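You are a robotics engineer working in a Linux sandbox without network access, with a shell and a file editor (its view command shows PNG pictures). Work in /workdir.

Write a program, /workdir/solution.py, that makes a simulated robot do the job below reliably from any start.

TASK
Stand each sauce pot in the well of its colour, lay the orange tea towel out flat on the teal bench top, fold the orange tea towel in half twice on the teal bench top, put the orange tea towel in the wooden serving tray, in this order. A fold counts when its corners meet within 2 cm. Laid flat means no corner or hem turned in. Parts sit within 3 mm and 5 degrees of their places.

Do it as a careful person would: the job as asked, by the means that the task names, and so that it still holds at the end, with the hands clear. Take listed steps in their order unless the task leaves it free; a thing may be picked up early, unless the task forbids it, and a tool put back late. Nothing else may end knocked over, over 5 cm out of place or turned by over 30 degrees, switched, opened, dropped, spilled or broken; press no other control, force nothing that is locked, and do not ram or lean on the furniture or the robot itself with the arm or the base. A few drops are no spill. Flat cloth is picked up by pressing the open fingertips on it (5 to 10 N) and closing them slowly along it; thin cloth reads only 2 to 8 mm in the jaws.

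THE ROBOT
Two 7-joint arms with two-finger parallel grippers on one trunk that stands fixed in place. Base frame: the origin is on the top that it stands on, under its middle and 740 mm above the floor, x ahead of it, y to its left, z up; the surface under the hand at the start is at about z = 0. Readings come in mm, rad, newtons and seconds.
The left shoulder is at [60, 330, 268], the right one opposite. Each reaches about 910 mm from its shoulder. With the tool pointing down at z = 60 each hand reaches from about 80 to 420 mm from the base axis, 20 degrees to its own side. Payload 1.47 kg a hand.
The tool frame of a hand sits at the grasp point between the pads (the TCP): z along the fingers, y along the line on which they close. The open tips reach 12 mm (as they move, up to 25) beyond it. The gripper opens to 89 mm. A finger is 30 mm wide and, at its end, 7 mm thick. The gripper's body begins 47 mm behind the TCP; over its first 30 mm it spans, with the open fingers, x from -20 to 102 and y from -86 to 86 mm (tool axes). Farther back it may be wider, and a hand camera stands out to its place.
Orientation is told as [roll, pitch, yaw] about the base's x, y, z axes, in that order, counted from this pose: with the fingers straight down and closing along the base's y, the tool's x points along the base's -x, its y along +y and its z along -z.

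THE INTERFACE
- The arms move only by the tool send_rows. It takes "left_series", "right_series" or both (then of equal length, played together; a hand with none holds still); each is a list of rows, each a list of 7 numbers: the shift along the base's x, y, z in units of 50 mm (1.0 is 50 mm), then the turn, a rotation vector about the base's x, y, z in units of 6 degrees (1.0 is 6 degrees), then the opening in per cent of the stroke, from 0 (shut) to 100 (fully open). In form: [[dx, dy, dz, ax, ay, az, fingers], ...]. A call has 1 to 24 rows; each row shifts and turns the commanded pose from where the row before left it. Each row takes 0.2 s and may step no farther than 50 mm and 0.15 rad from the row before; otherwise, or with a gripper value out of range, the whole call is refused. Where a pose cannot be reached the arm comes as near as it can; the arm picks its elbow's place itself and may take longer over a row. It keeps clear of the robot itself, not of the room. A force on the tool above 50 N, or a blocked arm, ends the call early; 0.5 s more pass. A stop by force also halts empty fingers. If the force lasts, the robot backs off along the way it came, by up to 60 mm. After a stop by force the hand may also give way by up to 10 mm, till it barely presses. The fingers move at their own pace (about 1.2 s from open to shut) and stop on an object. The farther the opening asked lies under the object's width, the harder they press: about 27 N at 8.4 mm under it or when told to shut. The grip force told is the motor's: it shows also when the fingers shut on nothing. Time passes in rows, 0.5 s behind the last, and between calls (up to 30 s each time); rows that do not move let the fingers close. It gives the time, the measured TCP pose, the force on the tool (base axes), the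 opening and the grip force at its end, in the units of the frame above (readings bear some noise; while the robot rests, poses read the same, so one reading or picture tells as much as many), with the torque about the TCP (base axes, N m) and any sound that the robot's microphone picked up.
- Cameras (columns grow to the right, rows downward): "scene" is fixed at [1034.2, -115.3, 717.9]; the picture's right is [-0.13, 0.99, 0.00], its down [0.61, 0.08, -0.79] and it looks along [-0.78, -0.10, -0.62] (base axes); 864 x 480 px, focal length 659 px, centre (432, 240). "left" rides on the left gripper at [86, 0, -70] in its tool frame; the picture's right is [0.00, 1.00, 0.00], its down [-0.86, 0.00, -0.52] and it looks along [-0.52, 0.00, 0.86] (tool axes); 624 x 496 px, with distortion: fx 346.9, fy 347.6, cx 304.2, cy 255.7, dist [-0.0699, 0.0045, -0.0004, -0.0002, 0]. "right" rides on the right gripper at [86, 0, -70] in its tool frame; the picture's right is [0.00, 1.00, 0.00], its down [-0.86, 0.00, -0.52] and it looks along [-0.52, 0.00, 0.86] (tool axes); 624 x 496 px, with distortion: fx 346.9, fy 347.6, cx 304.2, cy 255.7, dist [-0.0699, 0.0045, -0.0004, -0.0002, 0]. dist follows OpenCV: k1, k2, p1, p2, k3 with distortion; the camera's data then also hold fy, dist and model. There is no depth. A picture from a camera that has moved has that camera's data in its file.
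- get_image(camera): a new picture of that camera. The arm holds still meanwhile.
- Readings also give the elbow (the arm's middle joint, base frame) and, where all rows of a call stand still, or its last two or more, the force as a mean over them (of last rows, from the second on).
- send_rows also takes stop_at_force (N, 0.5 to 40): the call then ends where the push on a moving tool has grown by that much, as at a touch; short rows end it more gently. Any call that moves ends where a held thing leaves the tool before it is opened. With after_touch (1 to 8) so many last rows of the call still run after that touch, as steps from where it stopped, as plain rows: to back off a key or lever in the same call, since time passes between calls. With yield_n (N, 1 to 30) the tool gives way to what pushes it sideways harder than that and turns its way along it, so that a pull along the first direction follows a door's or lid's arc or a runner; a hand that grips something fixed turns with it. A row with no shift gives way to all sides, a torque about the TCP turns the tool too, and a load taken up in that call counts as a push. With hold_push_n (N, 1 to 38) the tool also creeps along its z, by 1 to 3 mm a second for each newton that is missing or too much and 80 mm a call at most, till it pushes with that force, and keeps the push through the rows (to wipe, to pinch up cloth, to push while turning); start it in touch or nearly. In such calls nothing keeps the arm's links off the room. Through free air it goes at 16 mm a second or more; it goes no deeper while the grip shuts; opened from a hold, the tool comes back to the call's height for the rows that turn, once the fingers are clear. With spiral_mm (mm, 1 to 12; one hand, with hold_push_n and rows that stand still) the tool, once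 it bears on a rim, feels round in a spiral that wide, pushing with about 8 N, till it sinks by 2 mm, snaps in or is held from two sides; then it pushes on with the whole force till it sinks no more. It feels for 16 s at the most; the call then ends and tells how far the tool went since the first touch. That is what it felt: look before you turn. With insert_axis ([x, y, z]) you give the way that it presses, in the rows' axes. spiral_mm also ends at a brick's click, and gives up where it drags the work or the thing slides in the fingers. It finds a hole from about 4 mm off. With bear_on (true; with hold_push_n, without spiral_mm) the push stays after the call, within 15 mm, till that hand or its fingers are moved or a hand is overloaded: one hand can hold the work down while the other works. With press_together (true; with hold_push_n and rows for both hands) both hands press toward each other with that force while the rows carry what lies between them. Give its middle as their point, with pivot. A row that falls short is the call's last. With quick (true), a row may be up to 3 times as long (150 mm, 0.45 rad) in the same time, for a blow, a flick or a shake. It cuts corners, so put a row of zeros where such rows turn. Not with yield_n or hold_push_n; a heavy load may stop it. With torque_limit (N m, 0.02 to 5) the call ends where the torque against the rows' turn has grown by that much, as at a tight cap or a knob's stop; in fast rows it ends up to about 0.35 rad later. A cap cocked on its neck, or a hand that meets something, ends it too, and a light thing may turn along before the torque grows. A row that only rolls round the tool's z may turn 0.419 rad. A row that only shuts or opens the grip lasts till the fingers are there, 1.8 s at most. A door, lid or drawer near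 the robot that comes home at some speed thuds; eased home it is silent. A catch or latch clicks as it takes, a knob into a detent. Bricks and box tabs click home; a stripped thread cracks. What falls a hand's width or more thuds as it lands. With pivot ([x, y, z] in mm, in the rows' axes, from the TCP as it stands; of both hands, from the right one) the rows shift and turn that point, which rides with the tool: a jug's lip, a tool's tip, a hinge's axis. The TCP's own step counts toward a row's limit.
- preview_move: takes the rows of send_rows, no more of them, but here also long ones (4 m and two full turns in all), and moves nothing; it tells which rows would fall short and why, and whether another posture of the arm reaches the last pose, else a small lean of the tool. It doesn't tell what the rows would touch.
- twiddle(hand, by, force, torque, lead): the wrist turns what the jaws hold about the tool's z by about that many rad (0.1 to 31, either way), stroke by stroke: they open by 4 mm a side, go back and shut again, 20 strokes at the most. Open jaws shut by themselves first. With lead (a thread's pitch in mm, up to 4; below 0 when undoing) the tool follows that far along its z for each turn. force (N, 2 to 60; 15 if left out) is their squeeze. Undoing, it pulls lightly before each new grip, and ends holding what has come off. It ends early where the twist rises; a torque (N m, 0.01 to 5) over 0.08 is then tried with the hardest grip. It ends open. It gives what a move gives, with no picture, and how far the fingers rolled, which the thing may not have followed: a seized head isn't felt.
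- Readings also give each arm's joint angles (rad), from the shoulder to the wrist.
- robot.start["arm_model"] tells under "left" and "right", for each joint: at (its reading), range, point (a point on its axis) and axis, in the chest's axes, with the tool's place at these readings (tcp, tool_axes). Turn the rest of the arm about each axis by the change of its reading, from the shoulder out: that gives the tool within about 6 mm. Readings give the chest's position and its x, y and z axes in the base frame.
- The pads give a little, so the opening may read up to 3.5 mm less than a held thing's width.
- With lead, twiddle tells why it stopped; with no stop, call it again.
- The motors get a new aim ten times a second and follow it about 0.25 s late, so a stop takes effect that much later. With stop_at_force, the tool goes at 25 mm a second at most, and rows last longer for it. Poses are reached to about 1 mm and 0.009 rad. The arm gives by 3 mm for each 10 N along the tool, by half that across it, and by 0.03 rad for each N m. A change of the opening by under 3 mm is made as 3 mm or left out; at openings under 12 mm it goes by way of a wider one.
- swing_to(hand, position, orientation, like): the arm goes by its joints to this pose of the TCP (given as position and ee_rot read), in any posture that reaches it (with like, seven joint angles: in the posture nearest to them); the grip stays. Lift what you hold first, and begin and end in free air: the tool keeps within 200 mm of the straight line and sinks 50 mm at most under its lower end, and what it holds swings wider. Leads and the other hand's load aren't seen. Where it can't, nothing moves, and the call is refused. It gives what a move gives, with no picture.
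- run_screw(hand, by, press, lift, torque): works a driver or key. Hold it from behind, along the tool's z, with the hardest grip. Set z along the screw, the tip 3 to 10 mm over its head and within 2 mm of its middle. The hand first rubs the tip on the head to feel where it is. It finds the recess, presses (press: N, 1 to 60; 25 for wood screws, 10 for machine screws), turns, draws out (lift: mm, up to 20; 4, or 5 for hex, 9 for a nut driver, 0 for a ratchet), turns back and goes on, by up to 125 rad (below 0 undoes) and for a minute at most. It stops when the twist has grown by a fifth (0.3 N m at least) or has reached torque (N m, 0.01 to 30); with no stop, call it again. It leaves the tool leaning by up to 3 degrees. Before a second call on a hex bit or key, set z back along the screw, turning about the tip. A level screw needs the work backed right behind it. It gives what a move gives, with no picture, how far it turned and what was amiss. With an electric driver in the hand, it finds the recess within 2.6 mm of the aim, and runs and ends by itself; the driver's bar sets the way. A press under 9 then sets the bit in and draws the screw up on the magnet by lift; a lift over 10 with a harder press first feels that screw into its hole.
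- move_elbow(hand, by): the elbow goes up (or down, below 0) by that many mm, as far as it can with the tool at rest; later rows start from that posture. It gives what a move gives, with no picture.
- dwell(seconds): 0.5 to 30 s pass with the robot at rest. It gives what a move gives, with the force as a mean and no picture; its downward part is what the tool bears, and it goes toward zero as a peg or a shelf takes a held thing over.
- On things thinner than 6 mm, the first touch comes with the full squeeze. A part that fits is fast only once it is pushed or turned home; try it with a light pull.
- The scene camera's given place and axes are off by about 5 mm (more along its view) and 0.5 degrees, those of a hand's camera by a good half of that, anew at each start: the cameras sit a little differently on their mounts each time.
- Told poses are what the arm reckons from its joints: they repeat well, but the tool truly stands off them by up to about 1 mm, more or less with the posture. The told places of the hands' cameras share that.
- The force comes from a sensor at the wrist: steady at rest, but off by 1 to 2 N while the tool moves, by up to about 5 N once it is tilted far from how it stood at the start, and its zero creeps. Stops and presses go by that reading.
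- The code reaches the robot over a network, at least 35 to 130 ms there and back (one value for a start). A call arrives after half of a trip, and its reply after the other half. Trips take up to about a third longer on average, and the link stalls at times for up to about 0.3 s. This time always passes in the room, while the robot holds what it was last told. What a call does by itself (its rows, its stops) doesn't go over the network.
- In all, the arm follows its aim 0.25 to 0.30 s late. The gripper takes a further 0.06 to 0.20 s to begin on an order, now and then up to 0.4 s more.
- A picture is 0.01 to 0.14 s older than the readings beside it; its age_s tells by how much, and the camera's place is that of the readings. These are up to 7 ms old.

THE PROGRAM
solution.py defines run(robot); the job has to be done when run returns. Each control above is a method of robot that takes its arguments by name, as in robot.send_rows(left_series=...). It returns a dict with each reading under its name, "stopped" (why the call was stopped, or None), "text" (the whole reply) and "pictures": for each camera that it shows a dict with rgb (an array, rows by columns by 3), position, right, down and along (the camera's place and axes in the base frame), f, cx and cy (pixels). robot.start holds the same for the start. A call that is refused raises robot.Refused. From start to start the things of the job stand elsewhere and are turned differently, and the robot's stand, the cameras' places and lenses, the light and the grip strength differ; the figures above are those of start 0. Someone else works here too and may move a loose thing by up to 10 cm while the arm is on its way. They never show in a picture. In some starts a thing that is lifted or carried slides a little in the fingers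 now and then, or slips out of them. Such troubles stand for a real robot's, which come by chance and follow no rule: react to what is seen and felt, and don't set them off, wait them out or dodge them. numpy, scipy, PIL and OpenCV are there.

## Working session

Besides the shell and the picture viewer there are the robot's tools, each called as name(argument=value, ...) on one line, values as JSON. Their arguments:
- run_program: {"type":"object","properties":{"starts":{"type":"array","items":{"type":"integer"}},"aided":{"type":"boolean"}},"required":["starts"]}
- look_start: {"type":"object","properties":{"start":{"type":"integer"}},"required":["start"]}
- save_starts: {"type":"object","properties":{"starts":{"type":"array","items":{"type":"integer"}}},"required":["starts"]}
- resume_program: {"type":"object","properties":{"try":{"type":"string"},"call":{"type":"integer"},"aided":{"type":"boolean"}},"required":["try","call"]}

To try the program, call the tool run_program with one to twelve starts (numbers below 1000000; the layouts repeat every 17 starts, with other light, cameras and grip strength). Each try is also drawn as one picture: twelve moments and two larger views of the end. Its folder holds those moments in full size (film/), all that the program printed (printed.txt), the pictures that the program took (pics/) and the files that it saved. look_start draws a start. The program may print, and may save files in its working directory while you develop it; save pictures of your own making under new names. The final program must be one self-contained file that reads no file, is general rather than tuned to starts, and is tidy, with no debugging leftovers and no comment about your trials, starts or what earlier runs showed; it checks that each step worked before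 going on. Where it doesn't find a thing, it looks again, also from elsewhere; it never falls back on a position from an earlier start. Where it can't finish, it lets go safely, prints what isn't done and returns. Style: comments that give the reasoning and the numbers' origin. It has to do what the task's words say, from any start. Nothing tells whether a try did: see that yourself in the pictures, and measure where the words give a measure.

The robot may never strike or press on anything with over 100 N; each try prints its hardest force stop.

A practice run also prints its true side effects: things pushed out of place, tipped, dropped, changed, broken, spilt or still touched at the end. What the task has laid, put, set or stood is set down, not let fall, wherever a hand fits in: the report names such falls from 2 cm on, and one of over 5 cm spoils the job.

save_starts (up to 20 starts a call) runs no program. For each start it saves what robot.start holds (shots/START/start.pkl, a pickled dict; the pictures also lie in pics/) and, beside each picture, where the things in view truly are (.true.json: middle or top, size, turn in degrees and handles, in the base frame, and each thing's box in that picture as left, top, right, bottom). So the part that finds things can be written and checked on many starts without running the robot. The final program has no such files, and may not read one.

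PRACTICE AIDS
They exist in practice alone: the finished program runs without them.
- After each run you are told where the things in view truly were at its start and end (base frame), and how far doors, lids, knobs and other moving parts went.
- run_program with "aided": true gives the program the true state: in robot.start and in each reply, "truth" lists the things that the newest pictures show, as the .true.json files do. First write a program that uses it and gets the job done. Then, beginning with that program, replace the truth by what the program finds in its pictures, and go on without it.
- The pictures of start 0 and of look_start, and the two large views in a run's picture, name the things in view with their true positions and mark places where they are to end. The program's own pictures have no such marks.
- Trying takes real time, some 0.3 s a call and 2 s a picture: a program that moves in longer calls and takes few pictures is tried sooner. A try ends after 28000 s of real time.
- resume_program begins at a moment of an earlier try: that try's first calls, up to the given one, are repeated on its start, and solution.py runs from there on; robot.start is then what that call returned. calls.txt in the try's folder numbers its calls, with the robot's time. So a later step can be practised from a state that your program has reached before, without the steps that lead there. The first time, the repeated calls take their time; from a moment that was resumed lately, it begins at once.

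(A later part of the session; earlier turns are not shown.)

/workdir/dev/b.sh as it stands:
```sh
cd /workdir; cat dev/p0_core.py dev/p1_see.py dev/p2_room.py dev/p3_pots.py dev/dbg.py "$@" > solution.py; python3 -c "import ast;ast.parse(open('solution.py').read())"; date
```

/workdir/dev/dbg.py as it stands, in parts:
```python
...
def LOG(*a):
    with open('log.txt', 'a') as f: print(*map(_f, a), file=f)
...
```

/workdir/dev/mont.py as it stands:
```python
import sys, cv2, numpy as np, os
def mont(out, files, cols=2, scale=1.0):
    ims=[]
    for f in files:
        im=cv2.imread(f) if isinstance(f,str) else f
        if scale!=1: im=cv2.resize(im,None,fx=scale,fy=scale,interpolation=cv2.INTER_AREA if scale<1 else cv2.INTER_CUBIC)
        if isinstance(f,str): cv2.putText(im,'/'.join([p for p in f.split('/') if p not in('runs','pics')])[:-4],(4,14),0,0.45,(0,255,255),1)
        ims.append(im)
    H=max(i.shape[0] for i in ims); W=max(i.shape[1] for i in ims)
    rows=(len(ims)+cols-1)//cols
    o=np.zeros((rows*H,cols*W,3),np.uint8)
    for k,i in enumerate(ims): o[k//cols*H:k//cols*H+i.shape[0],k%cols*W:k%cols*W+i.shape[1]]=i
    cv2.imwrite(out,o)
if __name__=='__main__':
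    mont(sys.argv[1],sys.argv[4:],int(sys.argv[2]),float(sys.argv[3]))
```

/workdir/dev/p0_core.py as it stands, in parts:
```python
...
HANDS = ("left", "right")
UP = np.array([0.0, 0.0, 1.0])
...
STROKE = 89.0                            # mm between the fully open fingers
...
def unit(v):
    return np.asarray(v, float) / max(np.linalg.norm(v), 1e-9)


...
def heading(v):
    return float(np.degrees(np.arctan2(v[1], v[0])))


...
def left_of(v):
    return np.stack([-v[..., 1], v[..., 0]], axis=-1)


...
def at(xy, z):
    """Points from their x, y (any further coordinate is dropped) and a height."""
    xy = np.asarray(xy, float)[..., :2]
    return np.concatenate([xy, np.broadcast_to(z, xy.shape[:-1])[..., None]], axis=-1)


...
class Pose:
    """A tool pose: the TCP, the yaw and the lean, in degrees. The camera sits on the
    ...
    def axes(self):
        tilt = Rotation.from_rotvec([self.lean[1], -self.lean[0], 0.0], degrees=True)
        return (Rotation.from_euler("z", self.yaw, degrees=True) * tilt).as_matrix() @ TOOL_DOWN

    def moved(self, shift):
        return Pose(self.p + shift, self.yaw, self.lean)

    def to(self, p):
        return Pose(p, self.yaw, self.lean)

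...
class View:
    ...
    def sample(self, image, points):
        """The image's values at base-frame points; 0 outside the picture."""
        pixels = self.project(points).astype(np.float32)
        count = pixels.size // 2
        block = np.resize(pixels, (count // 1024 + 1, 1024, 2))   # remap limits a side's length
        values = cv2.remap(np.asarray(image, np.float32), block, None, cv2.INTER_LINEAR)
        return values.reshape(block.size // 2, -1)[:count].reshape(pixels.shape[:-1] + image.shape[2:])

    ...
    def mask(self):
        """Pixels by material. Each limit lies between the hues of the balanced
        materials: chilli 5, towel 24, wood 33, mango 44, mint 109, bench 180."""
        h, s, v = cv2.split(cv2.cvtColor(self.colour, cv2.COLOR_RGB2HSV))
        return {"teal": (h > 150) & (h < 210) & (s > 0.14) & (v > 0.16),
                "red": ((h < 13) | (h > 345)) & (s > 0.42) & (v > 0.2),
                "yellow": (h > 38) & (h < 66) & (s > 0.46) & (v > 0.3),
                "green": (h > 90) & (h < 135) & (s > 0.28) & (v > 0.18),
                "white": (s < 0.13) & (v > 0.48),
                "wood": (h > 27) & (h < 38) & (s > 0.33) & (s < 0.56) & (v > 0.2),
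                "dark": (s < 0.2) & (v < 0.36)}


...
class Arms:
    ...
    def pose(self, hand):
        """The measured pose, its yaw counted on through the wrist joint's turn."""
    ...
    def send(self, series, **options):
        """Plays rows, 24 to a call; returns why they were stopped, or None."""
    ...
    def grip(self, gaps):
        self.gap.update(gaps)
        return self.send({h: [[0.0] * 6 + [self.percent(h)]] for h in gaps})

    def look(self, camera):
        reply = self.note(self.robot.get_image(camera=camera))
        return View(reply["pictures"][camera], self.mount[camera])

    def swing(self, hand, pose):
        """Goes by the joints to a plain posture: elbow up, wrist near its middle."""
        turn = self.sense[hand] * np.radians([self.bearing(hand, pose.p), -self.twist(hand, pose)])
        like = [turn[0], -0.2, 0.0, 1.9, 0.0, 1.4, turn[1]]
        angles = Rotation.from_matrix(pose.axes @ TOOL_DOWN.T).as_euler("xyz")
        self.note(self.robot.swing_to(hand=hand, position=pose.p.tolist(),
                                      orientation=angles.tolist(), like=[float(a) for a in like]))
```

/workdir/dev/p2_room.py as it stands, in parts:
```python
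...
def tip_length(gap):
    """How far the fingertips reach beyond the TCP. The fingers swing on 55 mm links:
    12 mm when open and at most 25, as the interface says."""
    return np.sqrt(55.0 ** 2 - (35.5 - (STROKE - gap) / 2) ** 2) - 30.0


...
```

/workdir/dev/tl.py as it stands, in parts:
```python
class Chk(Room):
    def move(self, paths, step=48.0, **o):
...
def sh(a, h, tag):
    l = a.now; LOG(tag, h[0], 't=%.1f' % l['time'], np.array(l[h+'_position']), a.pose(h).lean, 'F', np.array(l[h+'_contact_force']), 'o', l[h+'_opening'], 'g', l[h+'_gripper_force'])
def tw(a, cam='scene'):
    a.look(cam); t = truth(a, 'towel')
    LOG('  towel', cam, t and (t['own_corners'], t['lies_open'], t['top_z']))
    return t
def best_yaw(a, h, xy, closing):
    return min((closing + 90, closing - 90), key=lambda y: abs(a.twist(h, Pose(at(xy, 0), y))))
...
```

View /workdir/v/a.png

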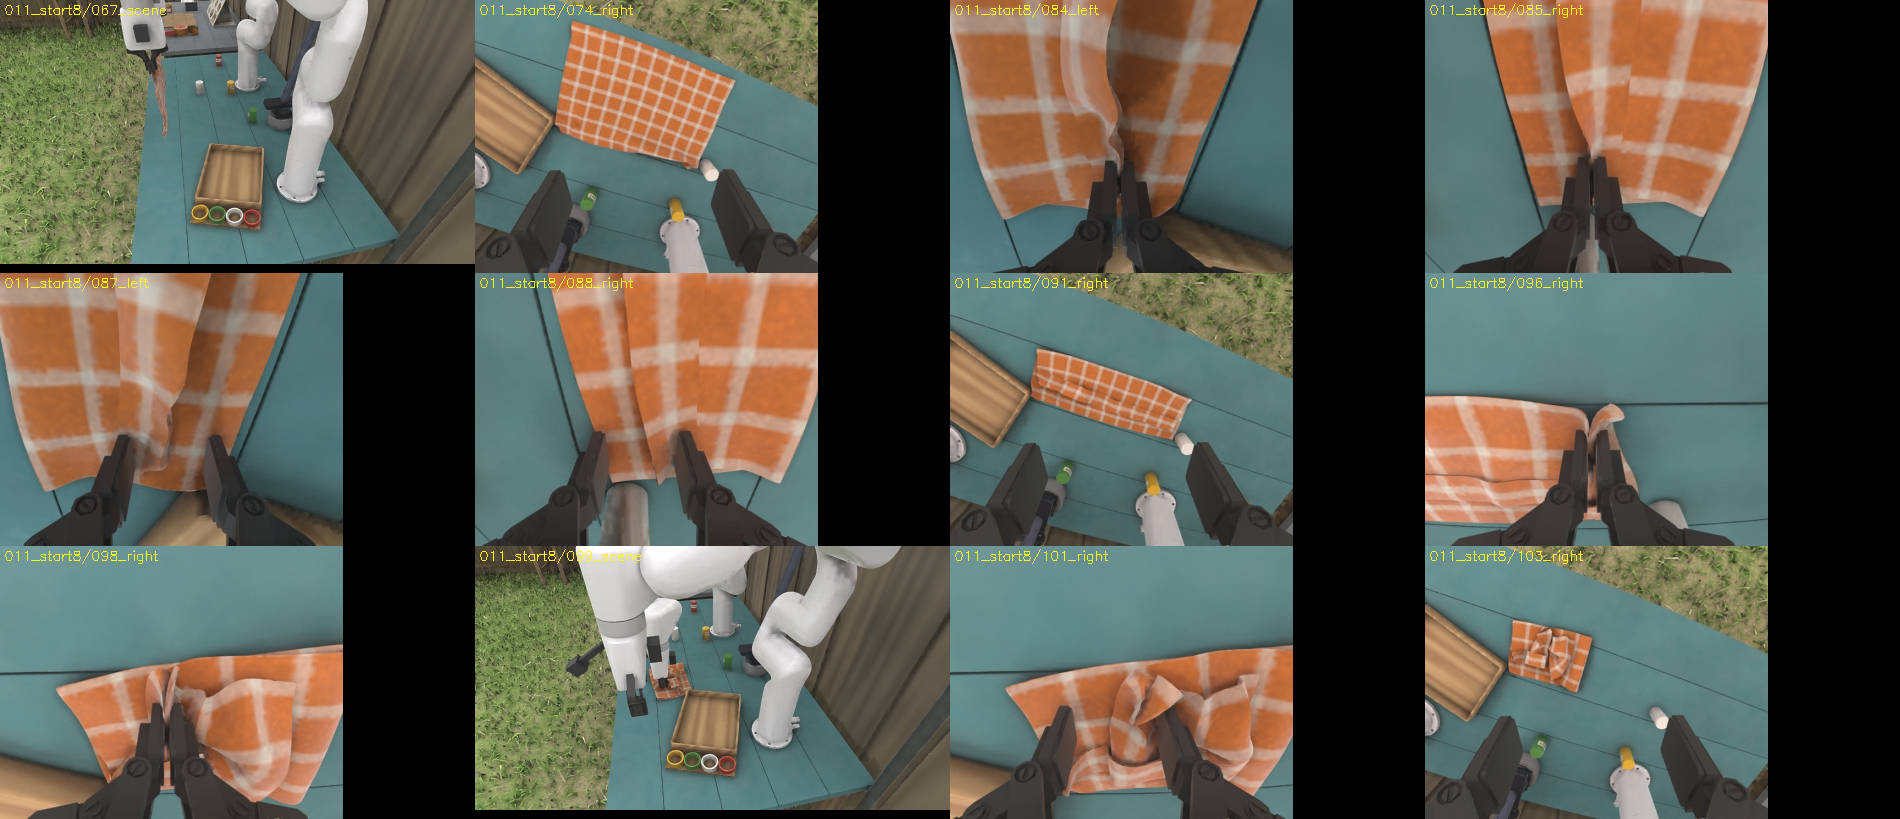

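```bash
cd /workdir && cat >> dev/tl.py <<'E'
def view(a, y=-120):
    a.gap.update(left=STROKE, right=STROKE)
    a.move({'left': [a.pose('left').moved((0, 0, 70)), Pose((420, 400, 300), 180)], 'right': [a.pose('right').moved((0, 0, 70)), a.pose('right').to((430, a.pose('right').p[1], 150)), Pose((400, y, 380), 200, (-12, 0))]})
    return np.array(tw(a, 'right')['own_corners'])
def pinch2(a, G, gap=40., push=7., n=4):
    for h in G: a.gap[h] = gap
    G = {h: g.to(at(g.p, 8) - tip_length(gap) * g.axes[:, 2]) for h, g in G.items()}
    a.move({h: [g.moved(70 * UP), g] for h, g in G.items()})
    still = lambda g: [0.]*6 + [100*g/STROKE]
    for h in G:
        a.send({h: [still(gap)]*5 + [still(g) for g in np.linspace(gap, 0, n + 1)[1:]]}, hold_push_n=push); sh(a, h, ' closed')
        a.gap[h] = 0
def spread(a, h, out, gap=44., push=4., n=4):
    a.send({h: [[0.]*7]*4}, hold_push_n=push); sh(a, h, ' down')
    a.send({h: [[*(at(out, 0) * gap / 2 / n / 50), 0, 0, 0, 100*g/STROKE] for g in np.linspace(0, gap, n + 1)[1:]] + [[0.]*6 + [100*gap/STROKE]]*3}, hold_push_n=push); sh(a, h, ' spread')
    a.gap[h] = gap
E
cat > dev/t5.py <<'E'
def run(robot):
    a = Chk(robot)
    a.swing('right', Pose((400, -330, 300), 180, (0, 0)))
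    a.gap['right'] = 60; a.move({'right': [Pose((301, -301, 140), 180), Pose((301, -301, 56), 180)]}); a.grip({'right': 0})
    a.move({'right': [Pose((301, -301, 80), 180), Pose((200, -660, 80), 150), Pose((200, -660, 57), 150)]}); a.grip({'right': 60}); a.move({'right': Pose((200, -660, 140), 150)})
    c0, c1 = np.array([417., -320]), np.array([345., -33])
    e, s = unit((85, -195)), unit((150, 76))
    r, l = c0 + (30, 20), c1 + 30 * s + 20 * e
    pinch2(a, {'right': Pose(at(r, 0), best_yaw(a, 'right', r, 0)), 'left': Pose(at(l, 0), best_yaw(a, 'left', l, heading(s)))})
    P = {h: a.pose(h) for h in HANDS}
    a.move({h: P[h].moved(60 * UP) for h in HANDS}); [sh(a, h, 'lift') for h in HANDS]
    L, R = Pose((450, 22, 340), 90), Pose((450, -290, 340), 270)
    a.move({'left': L, 'right': R})
    a.move({'right': R.moved((0, -100, 0))}, 10, stop_at_force=3.); [sh(a, h, 'stretch') for h in HANDS]; tw(a)
    a.move({'right': a.pose('right').moved((0, 3, 0))})
    Q = {h: a.pose(h) for h in HANDS}
    a.move({h: [Q[h].to((550, Q[h].p[1], 290)), Q[h].to((530, Q[h].p[1], 255)), Q[h].to((280, Q[h].p[1], 32))] for h in HANDS}, 25); tw(a)
    for h in HANDS: spread(a, h, (-1, 0)); a.look(h)
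    C = view(a); sh(a, 'right', 'FLAT')
    S = C[np.argsort(-C[:, 1]), :2]; l, r = S[:2].mean(0), S[2:].mean(0); v = unit(r - l); u = left_of(v)
    pinch2(a, {'left': Pose(at(l + 18 * v, 0), heading(-v)), 'right': Pose(at(r - 18 * v, 0), heading(v))}); a.look('left'); a.look('right')
    P = {h: a.pose(h) for h in HANDS}
    a.move({h: P[h].moved(165 * UP) for h in HANDS}, 25); [sh(a, h, 'lift') for h in HANDS]; tw(a)
    a.move({h: [P[h].moved(at(60 * u, 150)), P[h].moved(at(40 * u, 125)), P[h].moved(at(-110 * u, 7))] for h in HANDS}, 15); a.look('left'); tw(a)
    a.grip({'left': 30, 'right': 30}); a.move({h: a.pose(h).moved(at(-45 * u, 3)) for h in HANDS}, 20)
    C = view(a); sh(a, 'right', 'FOLD1')
    S = C[np.argsort(-C[:, 1]), :2]; l, r = S[:2].mean(0), S[2:].mean(0); v = unit(r - l); u = left_of(v); m = (l + r) / 2 - 65 * u
    pinch2(a, {'right': Pose(at(m, 0), heading(-u))}, gap=50); a.look('right')
    P = a.pose('right')
    a.move({'right': P.moved(235 * UP)}, 25); sh(a, 'right', 'lift'); a.move({'left': Pose(at(m + (60, 260), 150), 90, (-45, 0))}); tw(a, 'left')
    a.move({'left': Pose((420, 400, 300), 180)})
    a.move({'right': [P.moved(at(-100 * v, 215)), P.moved(at(-80 * v, 190)), P.moved(at(140 * v, 9))]}, 15); tw(a, 'right')
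    a.grip({'right': 35}); a.move({'right': a.pose('right').moved(at(45 * v, 3))}, 20)
    C = view(a, -200); sh(a, 'right', 'FOLD2')
E
sh dev/b.sh dev/tl.py dev/t5.py; python3 dev/mock.py 8; grep WARN /tmp/mock/log.txt
```

```text
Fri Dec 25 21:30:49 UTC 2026
8 t=89 53 [1005.8, 1067.5, 471.3, 681.2]
   WARN right -96.7 170 358 [301.0,-301.0,56.0] [0.0,0.0]
   WARN right -119 135 436 [400.0,-120.0,380.0] [-12.0,0.0]
```

resume_program(try="009_start8", call=39, aided=true)

```text
start 8: the program ran to its end; ended at 189 s after 52 calls; force stops 0; side effects: none; picture: runs/012_start8/film.png
truly, at the start (base frame, mm): wooden serving tray middle [260.0, 279.0, 16.0], turned -18.0 degrees; chilli sauce pot middle [164.0, -584.0, 30.0], turned 167.0 degrees; garlic sauce pot middle [301.0, -301.0, 30.0], turned 48.0 degrees; mint sauce pot middle [110.0, -31.0, 30.0], turned 45.0 degrees; mango sauce pot middle [155.0, -272.0, 30.0], turned -136.0 degrees; orange tea towel middle [415.0, -438.0, 26.0], its own corners [[493.0, -500.0, 11.0], [402.0, -470.0, 1.0], [469.0, -375.0, 16.0], [439.0, -513.0, 62.0]], 23% lying open; teal bench top top [200.0, -100.0, 0.0], turned 90.0 degrees; serving tray top [251.0, 249.0, 6.0], turned -18.0 degrees
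truly, at the end (base frame, mm): wooden serving tray middle [260.0, 279.0, 16.0], turned -18.0 degrees; chilli sauce pot middle [164.0, -584.0, 30.0], turned 167.0 degrees; garlic sauce pot middle [214.0, -254.0, 17.0], turned -153.0 degrees; mint sauce pot middle [110.0, -31.0, 30.0], turned 45.0 degrees; mango sauce pot middle [155.0, -272.0, 30.0], turned -136.0 degrees; orange tea towel middle [319.0, -230.0, 7.0], its own corners [[369.0, -132.0, 1.0], [374.0, -146.0, 1.0], [386.0, -136.0, 18.0], [358.0, -150.0, 1.0]], 27% lying open; teal bench top top [200.0, -100.0, 0.0], turned 90.0 degrees; serving tray top [251.0, 249.0, 6.0], turned -18.0 degrees
```

```bash
cd /workdir && cut -c1-170 runs/012_start8/log.txt; python3 dev/mont.py v/a.png 4 0.55 $(ls runs/012_start8/pics/*.png | tail -n 15| grep -v "scene")
```

```text
   WARN right -96.7 170 358 [301.0,-301.0,56.0] [0.0,0.0]
 closed r t=90.3 [448.5,-300.3,26.8] [-0.0,0.63] F [-0.3,0.2,7.7] o 2.8 g 8
 closed l t=98.6 [382.1,-37.1,26.5] [-0.63,-0.0] F [0.2,0.6,6.8] o 2.8 g 11.3
lift l t=99.8 [379.6,-35.6,82.3] [-0.286,0.115] F [-0.1,0.3,-0.3] o 2.8 g 11.2
lift r t=99.8 [446.0,-300.5,83.3] [0.115,0.115] F [-0.7,-0.2,0.3] o 2.5 g 7.2
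   STOP stopped in row 6 (right hand): the force on the tool changed by as much as was asked; the 
stretch l t=104.5 [449.2,19.7,340.2] [0.229,0.115] F [-0.2,-1.6,-0.3] o 2.8 g 11.1
stretch r t=104.5 [450.1,-330.2,340.0] [0.0,0.0] F [-0.1,1.3,0.2] o 2.5 g 7.3
  towel scene (((440 -357 297) (442 38 299) (458 44 92) (464 -337 87)) 0.08 330)
  towel scene (((273 -337 1) (266 28 1) (502 45 3) (504 -344 5)) 0.84 24)
 down l t=112.5 [279.3,19.6,34.7] [0.0,-0.172] F [0.7,0.1,3.5] o 3.1 g 27.5
 spread l t=114.5 [257.1,20.3,27.6] [0.115,0.286] F [0.0,0.1,0.0] o 44 g 0
 down r t=116.2 [279.5,-327.0,31.0] [-0.0,-0.229] F [-0.4,-0.1,2.0] o 2.8 g 8.6
 spread r t=118.3 [257.1,-326.9,27.4] [0.0,-0.115] F [-0.3,-0.1,0.4] o 43.7 g 0.1
   WARN right -137 125 436 [400.0,-120.0,380.0] [-12.0,0.0]
  towel right (((245 -335 1) (259 13 1) (501 44 2) (500 -346 5)) 0.87 27)
FLAT r t=124.2 [399.8,-119.5,380.3] [-11.9,-0.1] F [0.2,-0.2,0.2] o 88.7 g 0
 closed l t=132.3 [382.5,9.4,26.6] [-0.115,-0.401] F [-0.1,0.4,7.0] o 2.5 g 27.5
 closed r t=140.8 [376.0,-322.5,26.3] [-0.115,0.401] F [0.1,1.0,6.7] o 2.5 g 11.3
lift l t=143.4 [380.0,10.4,187.6] [-0.0,-0.115] F [-0.1,0.2,-0.4] o 2.5 g 27.2
lift r t=143.4 [373.6,-322.7,189.3] [-0.115,-0.0] F [-0.2,-0.2,0.1] o 2.5 g 10.9
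  towel scene (((325 -353 58) (380 25 26) (397 45 61) (396 -334 60)) 0.16 179)
  towel scene (((363 -363 1) (387 13 1) (374 47 5) (379 -346 6)) 0.48 25)
   WARN right -138 86.1 108 [221.6,-319.3,36.2] [-0.0,0.286]
   OFF right [235.7,-319.7,35.3] [221.6,-319.3,36.2] time: 152.5
left_position: [227.9, 13.0, 36.2]
left_ee_rot: [-0.009, 0.0, 1.553]
left_contact_force: [0.1, 0.1, -0.3]
left_torque: [-0.01, 0.02, 0.0]

   WARN right -181 105 436 [400.0,-120.0,380.0] [-12.0,0.0]
  towel right (((370 -360 1) (387 13 1) (374 46 2) (369 -348 7)) 0.52 18)
FOLD1 r t=157.8 [400.3,-120.1,380.0] [-11.7,-0.2] F [-0.1,-0.5,0.1] o 88.7 g 0
 closed r t=164.8 [311.1,-159.5,27.1] [0.0,-0.516] F [-0.1,1.4,5.8] o 4.3 g 17.6
lift r t=167.6 [309.4,-161.2,259.7] [0.0,0.115] F [-0.3,-0.4,-0.1] o 4.3 g 17.4
  towel left (((354 -174 44) (363 -171 56) (366 -146 49) (347 -177 64)) 0.07 254)
  towel right (((371 -139 1) (373 -139 1) (386 -123 11) (358 -148 1)) 0.25 35)
  towel right (((369 -132 1) (374 -146 1) (386 -136 18) (358 -150 1)) 0.27 29)
FOLD2 r t=188.5 [400.4,-200.1,380.2] [-11.9,-0.0] F [0.2,-0.3,0.3] o 88.7 g 0.1
```

View /workdir/v/a.png

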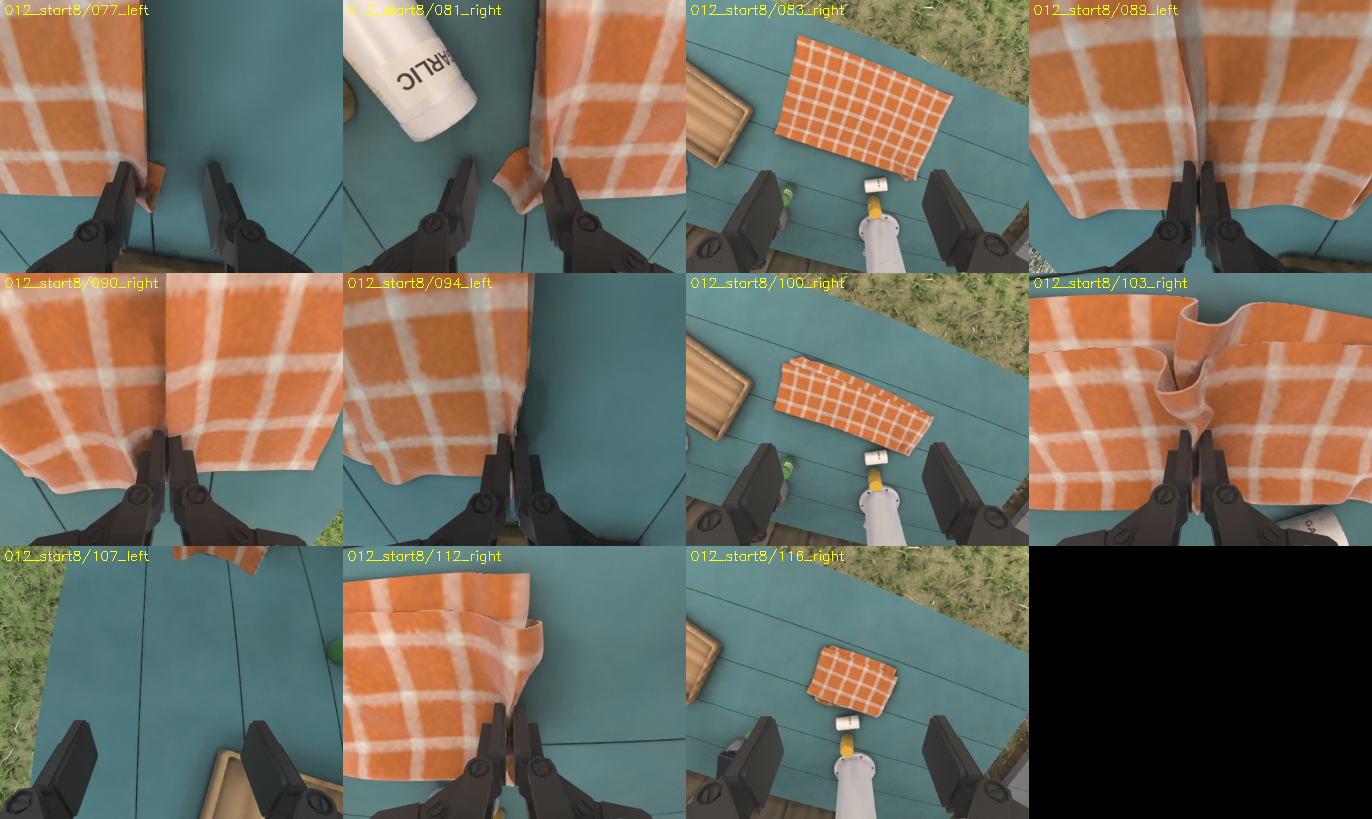

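```bash
cd /workdir && grep -n "124.2 s" runs/012_start8/calls.txt; head -3 runs/012_start8/calls.txt; python3 - <<'E'
s=open('/workdir/dev/p0_core.py').read()
s=s.replace('''                "dark": (s < 0.2) & (v < 0.36)}
''','''                "orange": (h > 13) & (h < 29) & (s > 0.5) & (v > 0.2),
                "cloth": (h > 10) & (h < 70) & (s > 0.1) & (v > 0.42) | (h > 10) & (h < 40) & (s > 0.33) & (v > 0.15),
                "dark": (s < 0.2) & (v < 0.36)}
''')
open('/workdir/dev/p0_core.py','w').write(s)
E
cat > dev/t6.py <<'E'
def hem_x(a, h, y):
    a.move({h: Pose((500, y, 90), a.pose(h).yaw)}); v = a.look(h)
    xs = np.arange(440., 540, .5); P = at(np.stack(np.meshgrid(xs, y + np.arange(-12, 13, 3.), indexing='ij'), -1), 2)
    m = v.sample(v.mask['cloth'], P).mean(1)
    return xs[np.nonzero(m > .5)[0].max()]
def run(robot):
    a = Chk(robot)
    a.move({'right': Pose((500, -200, 150), 270)})
    for y, gap, off, push in [(-310, 24, 16, 7), (-50, 40, 14, 7), (-240, 30, 19, 7), (10, 30, 12, 7), (-170, 18, 14, 7), (-110, 40, 21, 7)]:
        a.gap['right'] = 80
        x = hem_x(a, 'right', y)
        LOG('TEST', y, gap, off, x)
        pinch2(a, {'right': Pose((x - off, y, 0), 270)}, gap, push, n=3)
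        P = a.pose('right'); a.move({'right': P.moved(35 * UP)}); sh(a, 'right', ' lifted'); a.look('right')
        a.move({'right': P.moved(5 * UP)}); a.grip({'right': 45}); a.move({'right': P.moved(60 * UP)}); a.look('right')
E
sh dev/b.sh dev/tl.py dev/t6.py
```

```text
62:62 124.2 s send_rows
1 3.7 s swing_to
2 7.3 s swing_to
3 7.5 s get_image
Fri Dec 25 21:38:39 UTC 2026
```

resume_program(try="012_start8", call=62, aided=true)

```text
start 8: the program ran to its end; ended at 215 s after 61 calls; force stops 0; side effects: none; picture: runs/013_start8/film.png
truly, at the start (base frame, mm): wooden serving tray middle [260.0, 279.0, 16.0], turned -18.0 degrees; chilli sauce pot middle [164.0, -584.0, 30.0], turned 167.0 degrees; garlic sauce pot middle [301.0, -301.0, 30.0], turned 48.0 degrees; mint sauce pot middle [110.0, -31.0, 30.0], turned 45.0 degrees; mango sauce pot middle [155.0, -272.0, 30.0], turned -136.0 degrees; orange tea towel middle [415.0, -438.0, 26.0], its own corners [[493.0, -500.0, 11.0], [402.0, -470.0, 1.0], [469.0, -375.0, 16.0], [439.0, -513.0, 62.0]], 23% lying open; teal bench top top [200.0, -100.0, 0.0], turned 90.0 degrees; serving tray top [251.0, 249.0, 6.0], turned -18.0 degrees
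truly, at the end (base frame, mm): wooden serving tray middle [260.0, 279.0, 16.0], turned -18.0 degrees; chilli sauce pot middle [164.0, -584.0, 30.0], turned 167.0 degrees; garlic sauce pot middle [214.0, -254.0, 17.0], turned -153.0 degrees; mint sauce pot middle [110.0, -31.0, 30.0], turned 45.0 degrees; mango sauce pot middle [155.0, -272.0, 30.0], turned -136.0 degrees; orange tea towel middle [408.0, -145.0, 4.0], its own corners [[272.0, -331.0, 1.0], [281.0, 33.0, 2.0], [548.0, 30.0, 7.0], [544.0, -318.0, 3.0]], 86% lying open; teal bench top top [200.0, -100.0, 0.0], turned 90.0 degrees; serving tray top [251.0, 249.0, 6.0], turned -18.0 degrees
```

```bash
cd /workdir; cut -c1-170 runs/013_start8/log.txt; python3 dev/mont.py v/a.png 6 0.5 $(ls runs/013_start8/pics/*.png | tail -n 18| grep -v "scene")
```

```text
TEST -310 24 16 498
 closed r t=132.8 [483.9,-309.8,26.1] [-0.229,0.516] F [-0.6,-0.5,5.8] o 0 g 19.5
   STOP stopped in row 1 (right hand): the held thing left the tool; the commanded pose is now the
 lifted r t=133.8 [482.3,-310.2,57.6] [-0.115,0.172] F [0.3,-0.5,0.0] o 0 g 19.7
TEST -50 40 14 502
 closed r t=149.1 [489.3,-49.1,26.4] [-0.401,0.286] F [-1.2,0.5,7.0] o 2.8 g 4.9
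 lifted r t=150.1 [488.4,-50.8,57.8] [-0.401,0.286] F [-0.1,0.0,0.4] o 2.8 g 5
TEST -240 30 19 514
 closed r t=166.6 [497.2,-240.9,26.2] [-0.172,0.229] F [1.2,-0.2,6.7] o 0 g 6.9
 lifted r t=167.5 [493.8,-241.0,56.0] [0.172,-0.401] F [-0.3,-0.3,-0.3] o 0 g 6.7
TEST 10 30 12 520
 closed r t=182.7 [508.9,11.7,26.6] [-0.401,0.172] F [-2.1,-0.1,8.7] o 2.8 g 4.6
 lifted r t=183.8 [507.7,10.2,56.7] [-0.115,0.401] F [0.0,-0.2,0.5] o 2.5 g 4
TEST -170 18 14 522
 closed r t=193.7 [509.7,-169.4,26.2] [-0.0,0.172] F [-1.4,-0.6,8.1] o 0 g 22.8
 lifted r t=194.8 [507.7,-169.7,57.7] [0.115,-0.0] F [0.4,0.1,0.6] o 0 g 22.7
TEST -110 40 21 528
 closed r t=209.9 [509.0,-109.1,26.4] [-0.115,-0.057] F [0.2,-1.1,6.9] o 2.8 g 6.6
 lifted r t=210.8 [506.8,-109.9,57.1] [0.0,-0.172] F [-0.2,-0.1,0.6] o 2.8 g 6.7
```

View /workdir/v/a.png

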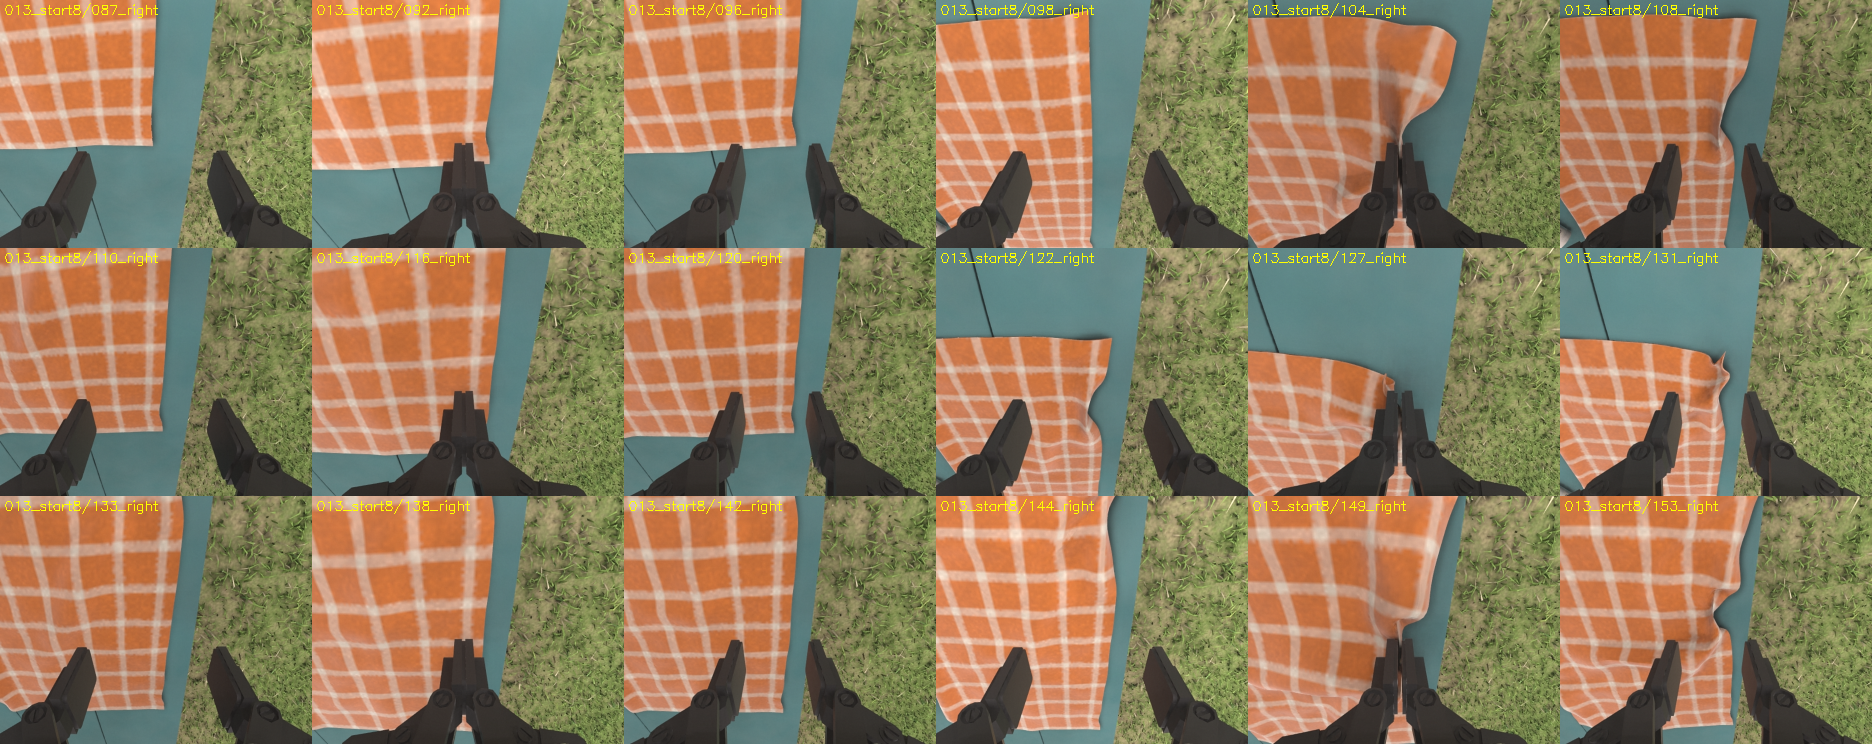

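```bash
cd /workdir && for s in 0 2 5 11 13 15; do echo == $s; grep -E "^lowered|^over|^rim " runs/006_start$s/log.txt | sed "s/stopped in row.*the force on the tool changed.*/FORCE/; s/{'centre'://; s/'tilt'://" | cut -c1-120 | paste - - - | cut -c1-260 | head -5; done; grep -h "^plan" runs/006_start{11,15}/log.txt | head -12
```

```text
== 0
rim green [-0.417,-0.333] 0.0901 34.3	over [0.1,-0.4,24.1] [15.0,-0.2]  [227.0, -91.0, 61.0],  0} [227.6,-89.5]	lowered [-0.477,0.232,-0.459] [0.3,0.2,1.1] FORCE
rim yellow [-0.75,0.417] 0.0609 34.3	over [0.9,-0.5,24.2] [15.0,0.0]  [188.0, -64.0, 59.0],  0} [187.2,-62.3]	lowered [-0.751,0.426,0.841] [-0.3,-0.5,0.6] FORCE
rim white [0.917,0.5] 0.1 34.3	over [0.1,0.1,23.2] [0.516,0.0]  [269.0, -115.0, 60.0],  1} [269.0,-115.0]	lowered [0.3,0.9,11.0] [-0.9,-0.3,-0.6] FORCE
rim red [-10.5,-10.5] 0 34.3	over [-0.0,-0.4,23.7] [14.9,0.1]  [307.0, -143.0, 59.0],  0} [308.2,-141.9]	lowered [0.5,0.1,10.2] [0.0,-0.2,-0.5] FORCE
== 2
rim yellow [-0.667,-0.667] 0.1 34.4	over [-0.5,-0.0,24.1] [-0.172,0.115]  [380.0, 33.0, 60.0],  0} [381.1,33.2]	lowered [0.154,-0.118,0.5] [0.0,0.0,1.0] FORCE
rim green [-0.25,-0.667] 0.0933 34.4	over [-0.1,0.9,24.1] [0.0,-0.057]  [413.0, 71.0, 60.0],  1} [412.9,69.6]	lowered [0.33,0.097,0.2] [-0.1,0.3,0.3] FORCE
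rim white [1.1,4.3] 0.0897 34.4	over [0.7,-0.5,24.8] [14.6,0.0]  [444.0, 108.0, 61.0],  0} [445.5,111.0]	lowered [1.0,-0.9,11.1] [1.0,-0.5,0.8] FORCE
lowered [-0.727,0.646,-0.36] [0.2,0.2,1.0] FORCE	rim red [0.5,4.0] 0.0998 34.4	over [0.5,0.3,23.8] [0.115,0.0]  [475.0, 146.0, 60.0],  1} [476.2,147.0]
lowered [0.9,-1.1,0.0] [0.1,-1.0,0.1] FORCE		
== 5
rim yellow [0.667,0.333] 0.0999 34.4	over [-0.2,-0.5,24.4] [-0.115,-0.172]  [217.0, 239.0, 60.0],  0} [217.1,240.0]	lowered [0.2,0.1,10.5] [-0.3,0.2,-0.6] FORCE
lowered [0.441,0.47,0.54] [-0.1,-0.1,0.6] FORCE	rim green [1.1,0.8] 0.0964 34	over [0.2,0.5,24.1] [-0.115,-0.115]  [265.0, 237.0, 60.0],  0} [265.4,236.5]
lowered [-0.171,-0.362,0.0] [-0.2,0.0,1.4] FORCE	rim white [3.1,0.6] 0.1 34.4	over [-0.6,0.2,23.7] [0.0,0.172]  [315.0, 232.0, 60.0],  0} [315.2,232.1]
lowered [-0.1,0.3,11.1] [0.0,0.0,-1.1] FORCE	rim red [4.2,1.3] 0.0999 34.4	over [0.0,-0.0,24.1] [0.286,0.229]  [364.0, 228.0, 60.0],  1} [364.2,228.7]
lowered [-0.39,0.483,0.3] [-0.4,0.0,0.5] FORCE		
== 11
rim red [-0.3,-1.2] 0.0952 34	over [-0.3,0.3,23.7] [15.1,-0.4]  [126.0, 438.0, 59.0],  1} [126.1,436.9]	lowered [-2.2,0.2,6.7] [-0.2,0.3,-0.9] stopped in row 6 (left hand): the arm was blocked (forearm on something outside);
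rim white [-0.4,2.6] 0.0865 34	over [0.9,0.1,24.0] [14.7,0.1]  [131.0, 490.0, 60.0],  0} [129.5,488.6]	lowered [-0.2,-0.7,13.4] [0.0,0.6,-0.5] FORCE
rim green [-0.4,2.4] 0.0747 34.3	over [0.1,-0.3,23.6] [15.3,-0.0]  [133.0, 537.0, 59.0],  0} [133.0,536.3]	lowered [0.2,0.1,11.3] [-0.3,-0.1,-0.7] FORCE
== 13
lowered [0.088,-0.335,-0.26] [-0.4,-0.2,1.3] FORCE	rim yellow [-0.667,0.25] 0.1 34.4	over [-0.0,-0.2,24.2] [0.286,0.229]  [91.0, -48.0, 60.0],  1} [91.1,-47.3]
lowered [-0.348,0.119,-0.4] [-0.5,0.8,1.8] FORCE	rim green [0.5,0.417] 0.084 34.4	over [-0.5,-0.1,23.5] [15.1,0.3]  [140.0, -49.0, 60.0],  0} [140.3,-48.1]
lowered [-0.147,-0.017,0.041] [-0.3,-0.5,1.1] FORCE	rim white [1.6,0.3] 0.0999 34.4	over [-0.3,0.7,24.4] [-0.286,0.172]  [190.0, -49.0, 60.0],  0} [189.4,-49.2]
lowered [-0.6,-0.4,10.5] [-1.1,0.3,-0.4] FORCE	rim red [2.1,0.3] 0.0964 34.4	over [0.1,0.2,23.9] [0.172,0.172]  [239.0, -50.0, 60.0],  0} [237.9,-50.2]
lowered [-0.8,0.3,10.9] [-0.3,-0.1,-0.3] FORCE		
== 15
rim red [-0.75,0.583] 0.0885 34.3	over [0.7,0.4,23.7] [14.9,-0.2]  [181.0, 415.0, 58.0],  1} [177.9,412.9]	lowered [-0.2,0.3,11.4] [-0.2,0.2,-0.5] FORCE
rim white [1.6,1.9] 0.0911 34.3	over [0.2,-0.1,24.1] [15.1,0.0]  [228.0, 431.0, 61.0],  1} [225.8,429.4]	lowered [-0.5,-0.2,12.2] [0.1,0.4,-0.4] FORCE
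lowered [0.127,0.48,-0.06] [-0.5,-0.5,0.4] FORCE	rim green [1.9,0.5] 0.093 34.3	over [1.8,-1.7,24.3] [0.0,-0.115]  [273.0, 442.0, 60.0],  0} [271.6,443.3]
lowered [1.4,-1.5,24.4] [0.1,0.7,-0.6] stopped in row 1 (left hand): the arm was blocked (forearm on something outside);	rim yellow [3.5,0.8] 0.1 34.3	over [0.2,-0.3,23.4] [0.286,0.172]  [319.0, 459.0, 59.0],  1} [318.7,458.9]
lowered [-0.314,-0.454,0.0] [-0.2,0.7,0.8] FORCE		
plan red (left [220.8,-22.8,55.7] 115 [15.0,0.0] 238) 46.4
plan white (left [147.1,0.3,55.7] 115 [15.0,0.0] 246) 78.2
plan green (left [147.0,156.6,55.7] 117 [15.0,0.0] 250) 102
plan yellow (left [258.3,295.9,56.0] 170 [0.0,0.0] 253) 126
plan yellow (left [258.3,295.9,56.0] 170 [0.0,0.0] 253) 130
plan yellow (left [258.3,295.9,56.0] 170 [0.0,0.0] 253) 133
plan yellow (left [258.3,295.9,56.0] 170 [0.0,0.0] 253) 136
plan yellow (left [258.3,295.9,56.0] 170 [0.0,0.0] 253) 138
plan yellow (left [258.3,295.9,56.0] 170 [0.0,0.0] 253) 141
plan yellow (left [258.3,295.9,56.0] 170 [0.0,0.0] 253) 143
plan yellow (left [258.3,295.9,56.0] 170 [0.0,0.0] 253) 146
plan yellow (left [258.3,295.9,56.0] 170 [0.0,0.0] 253) 147
```

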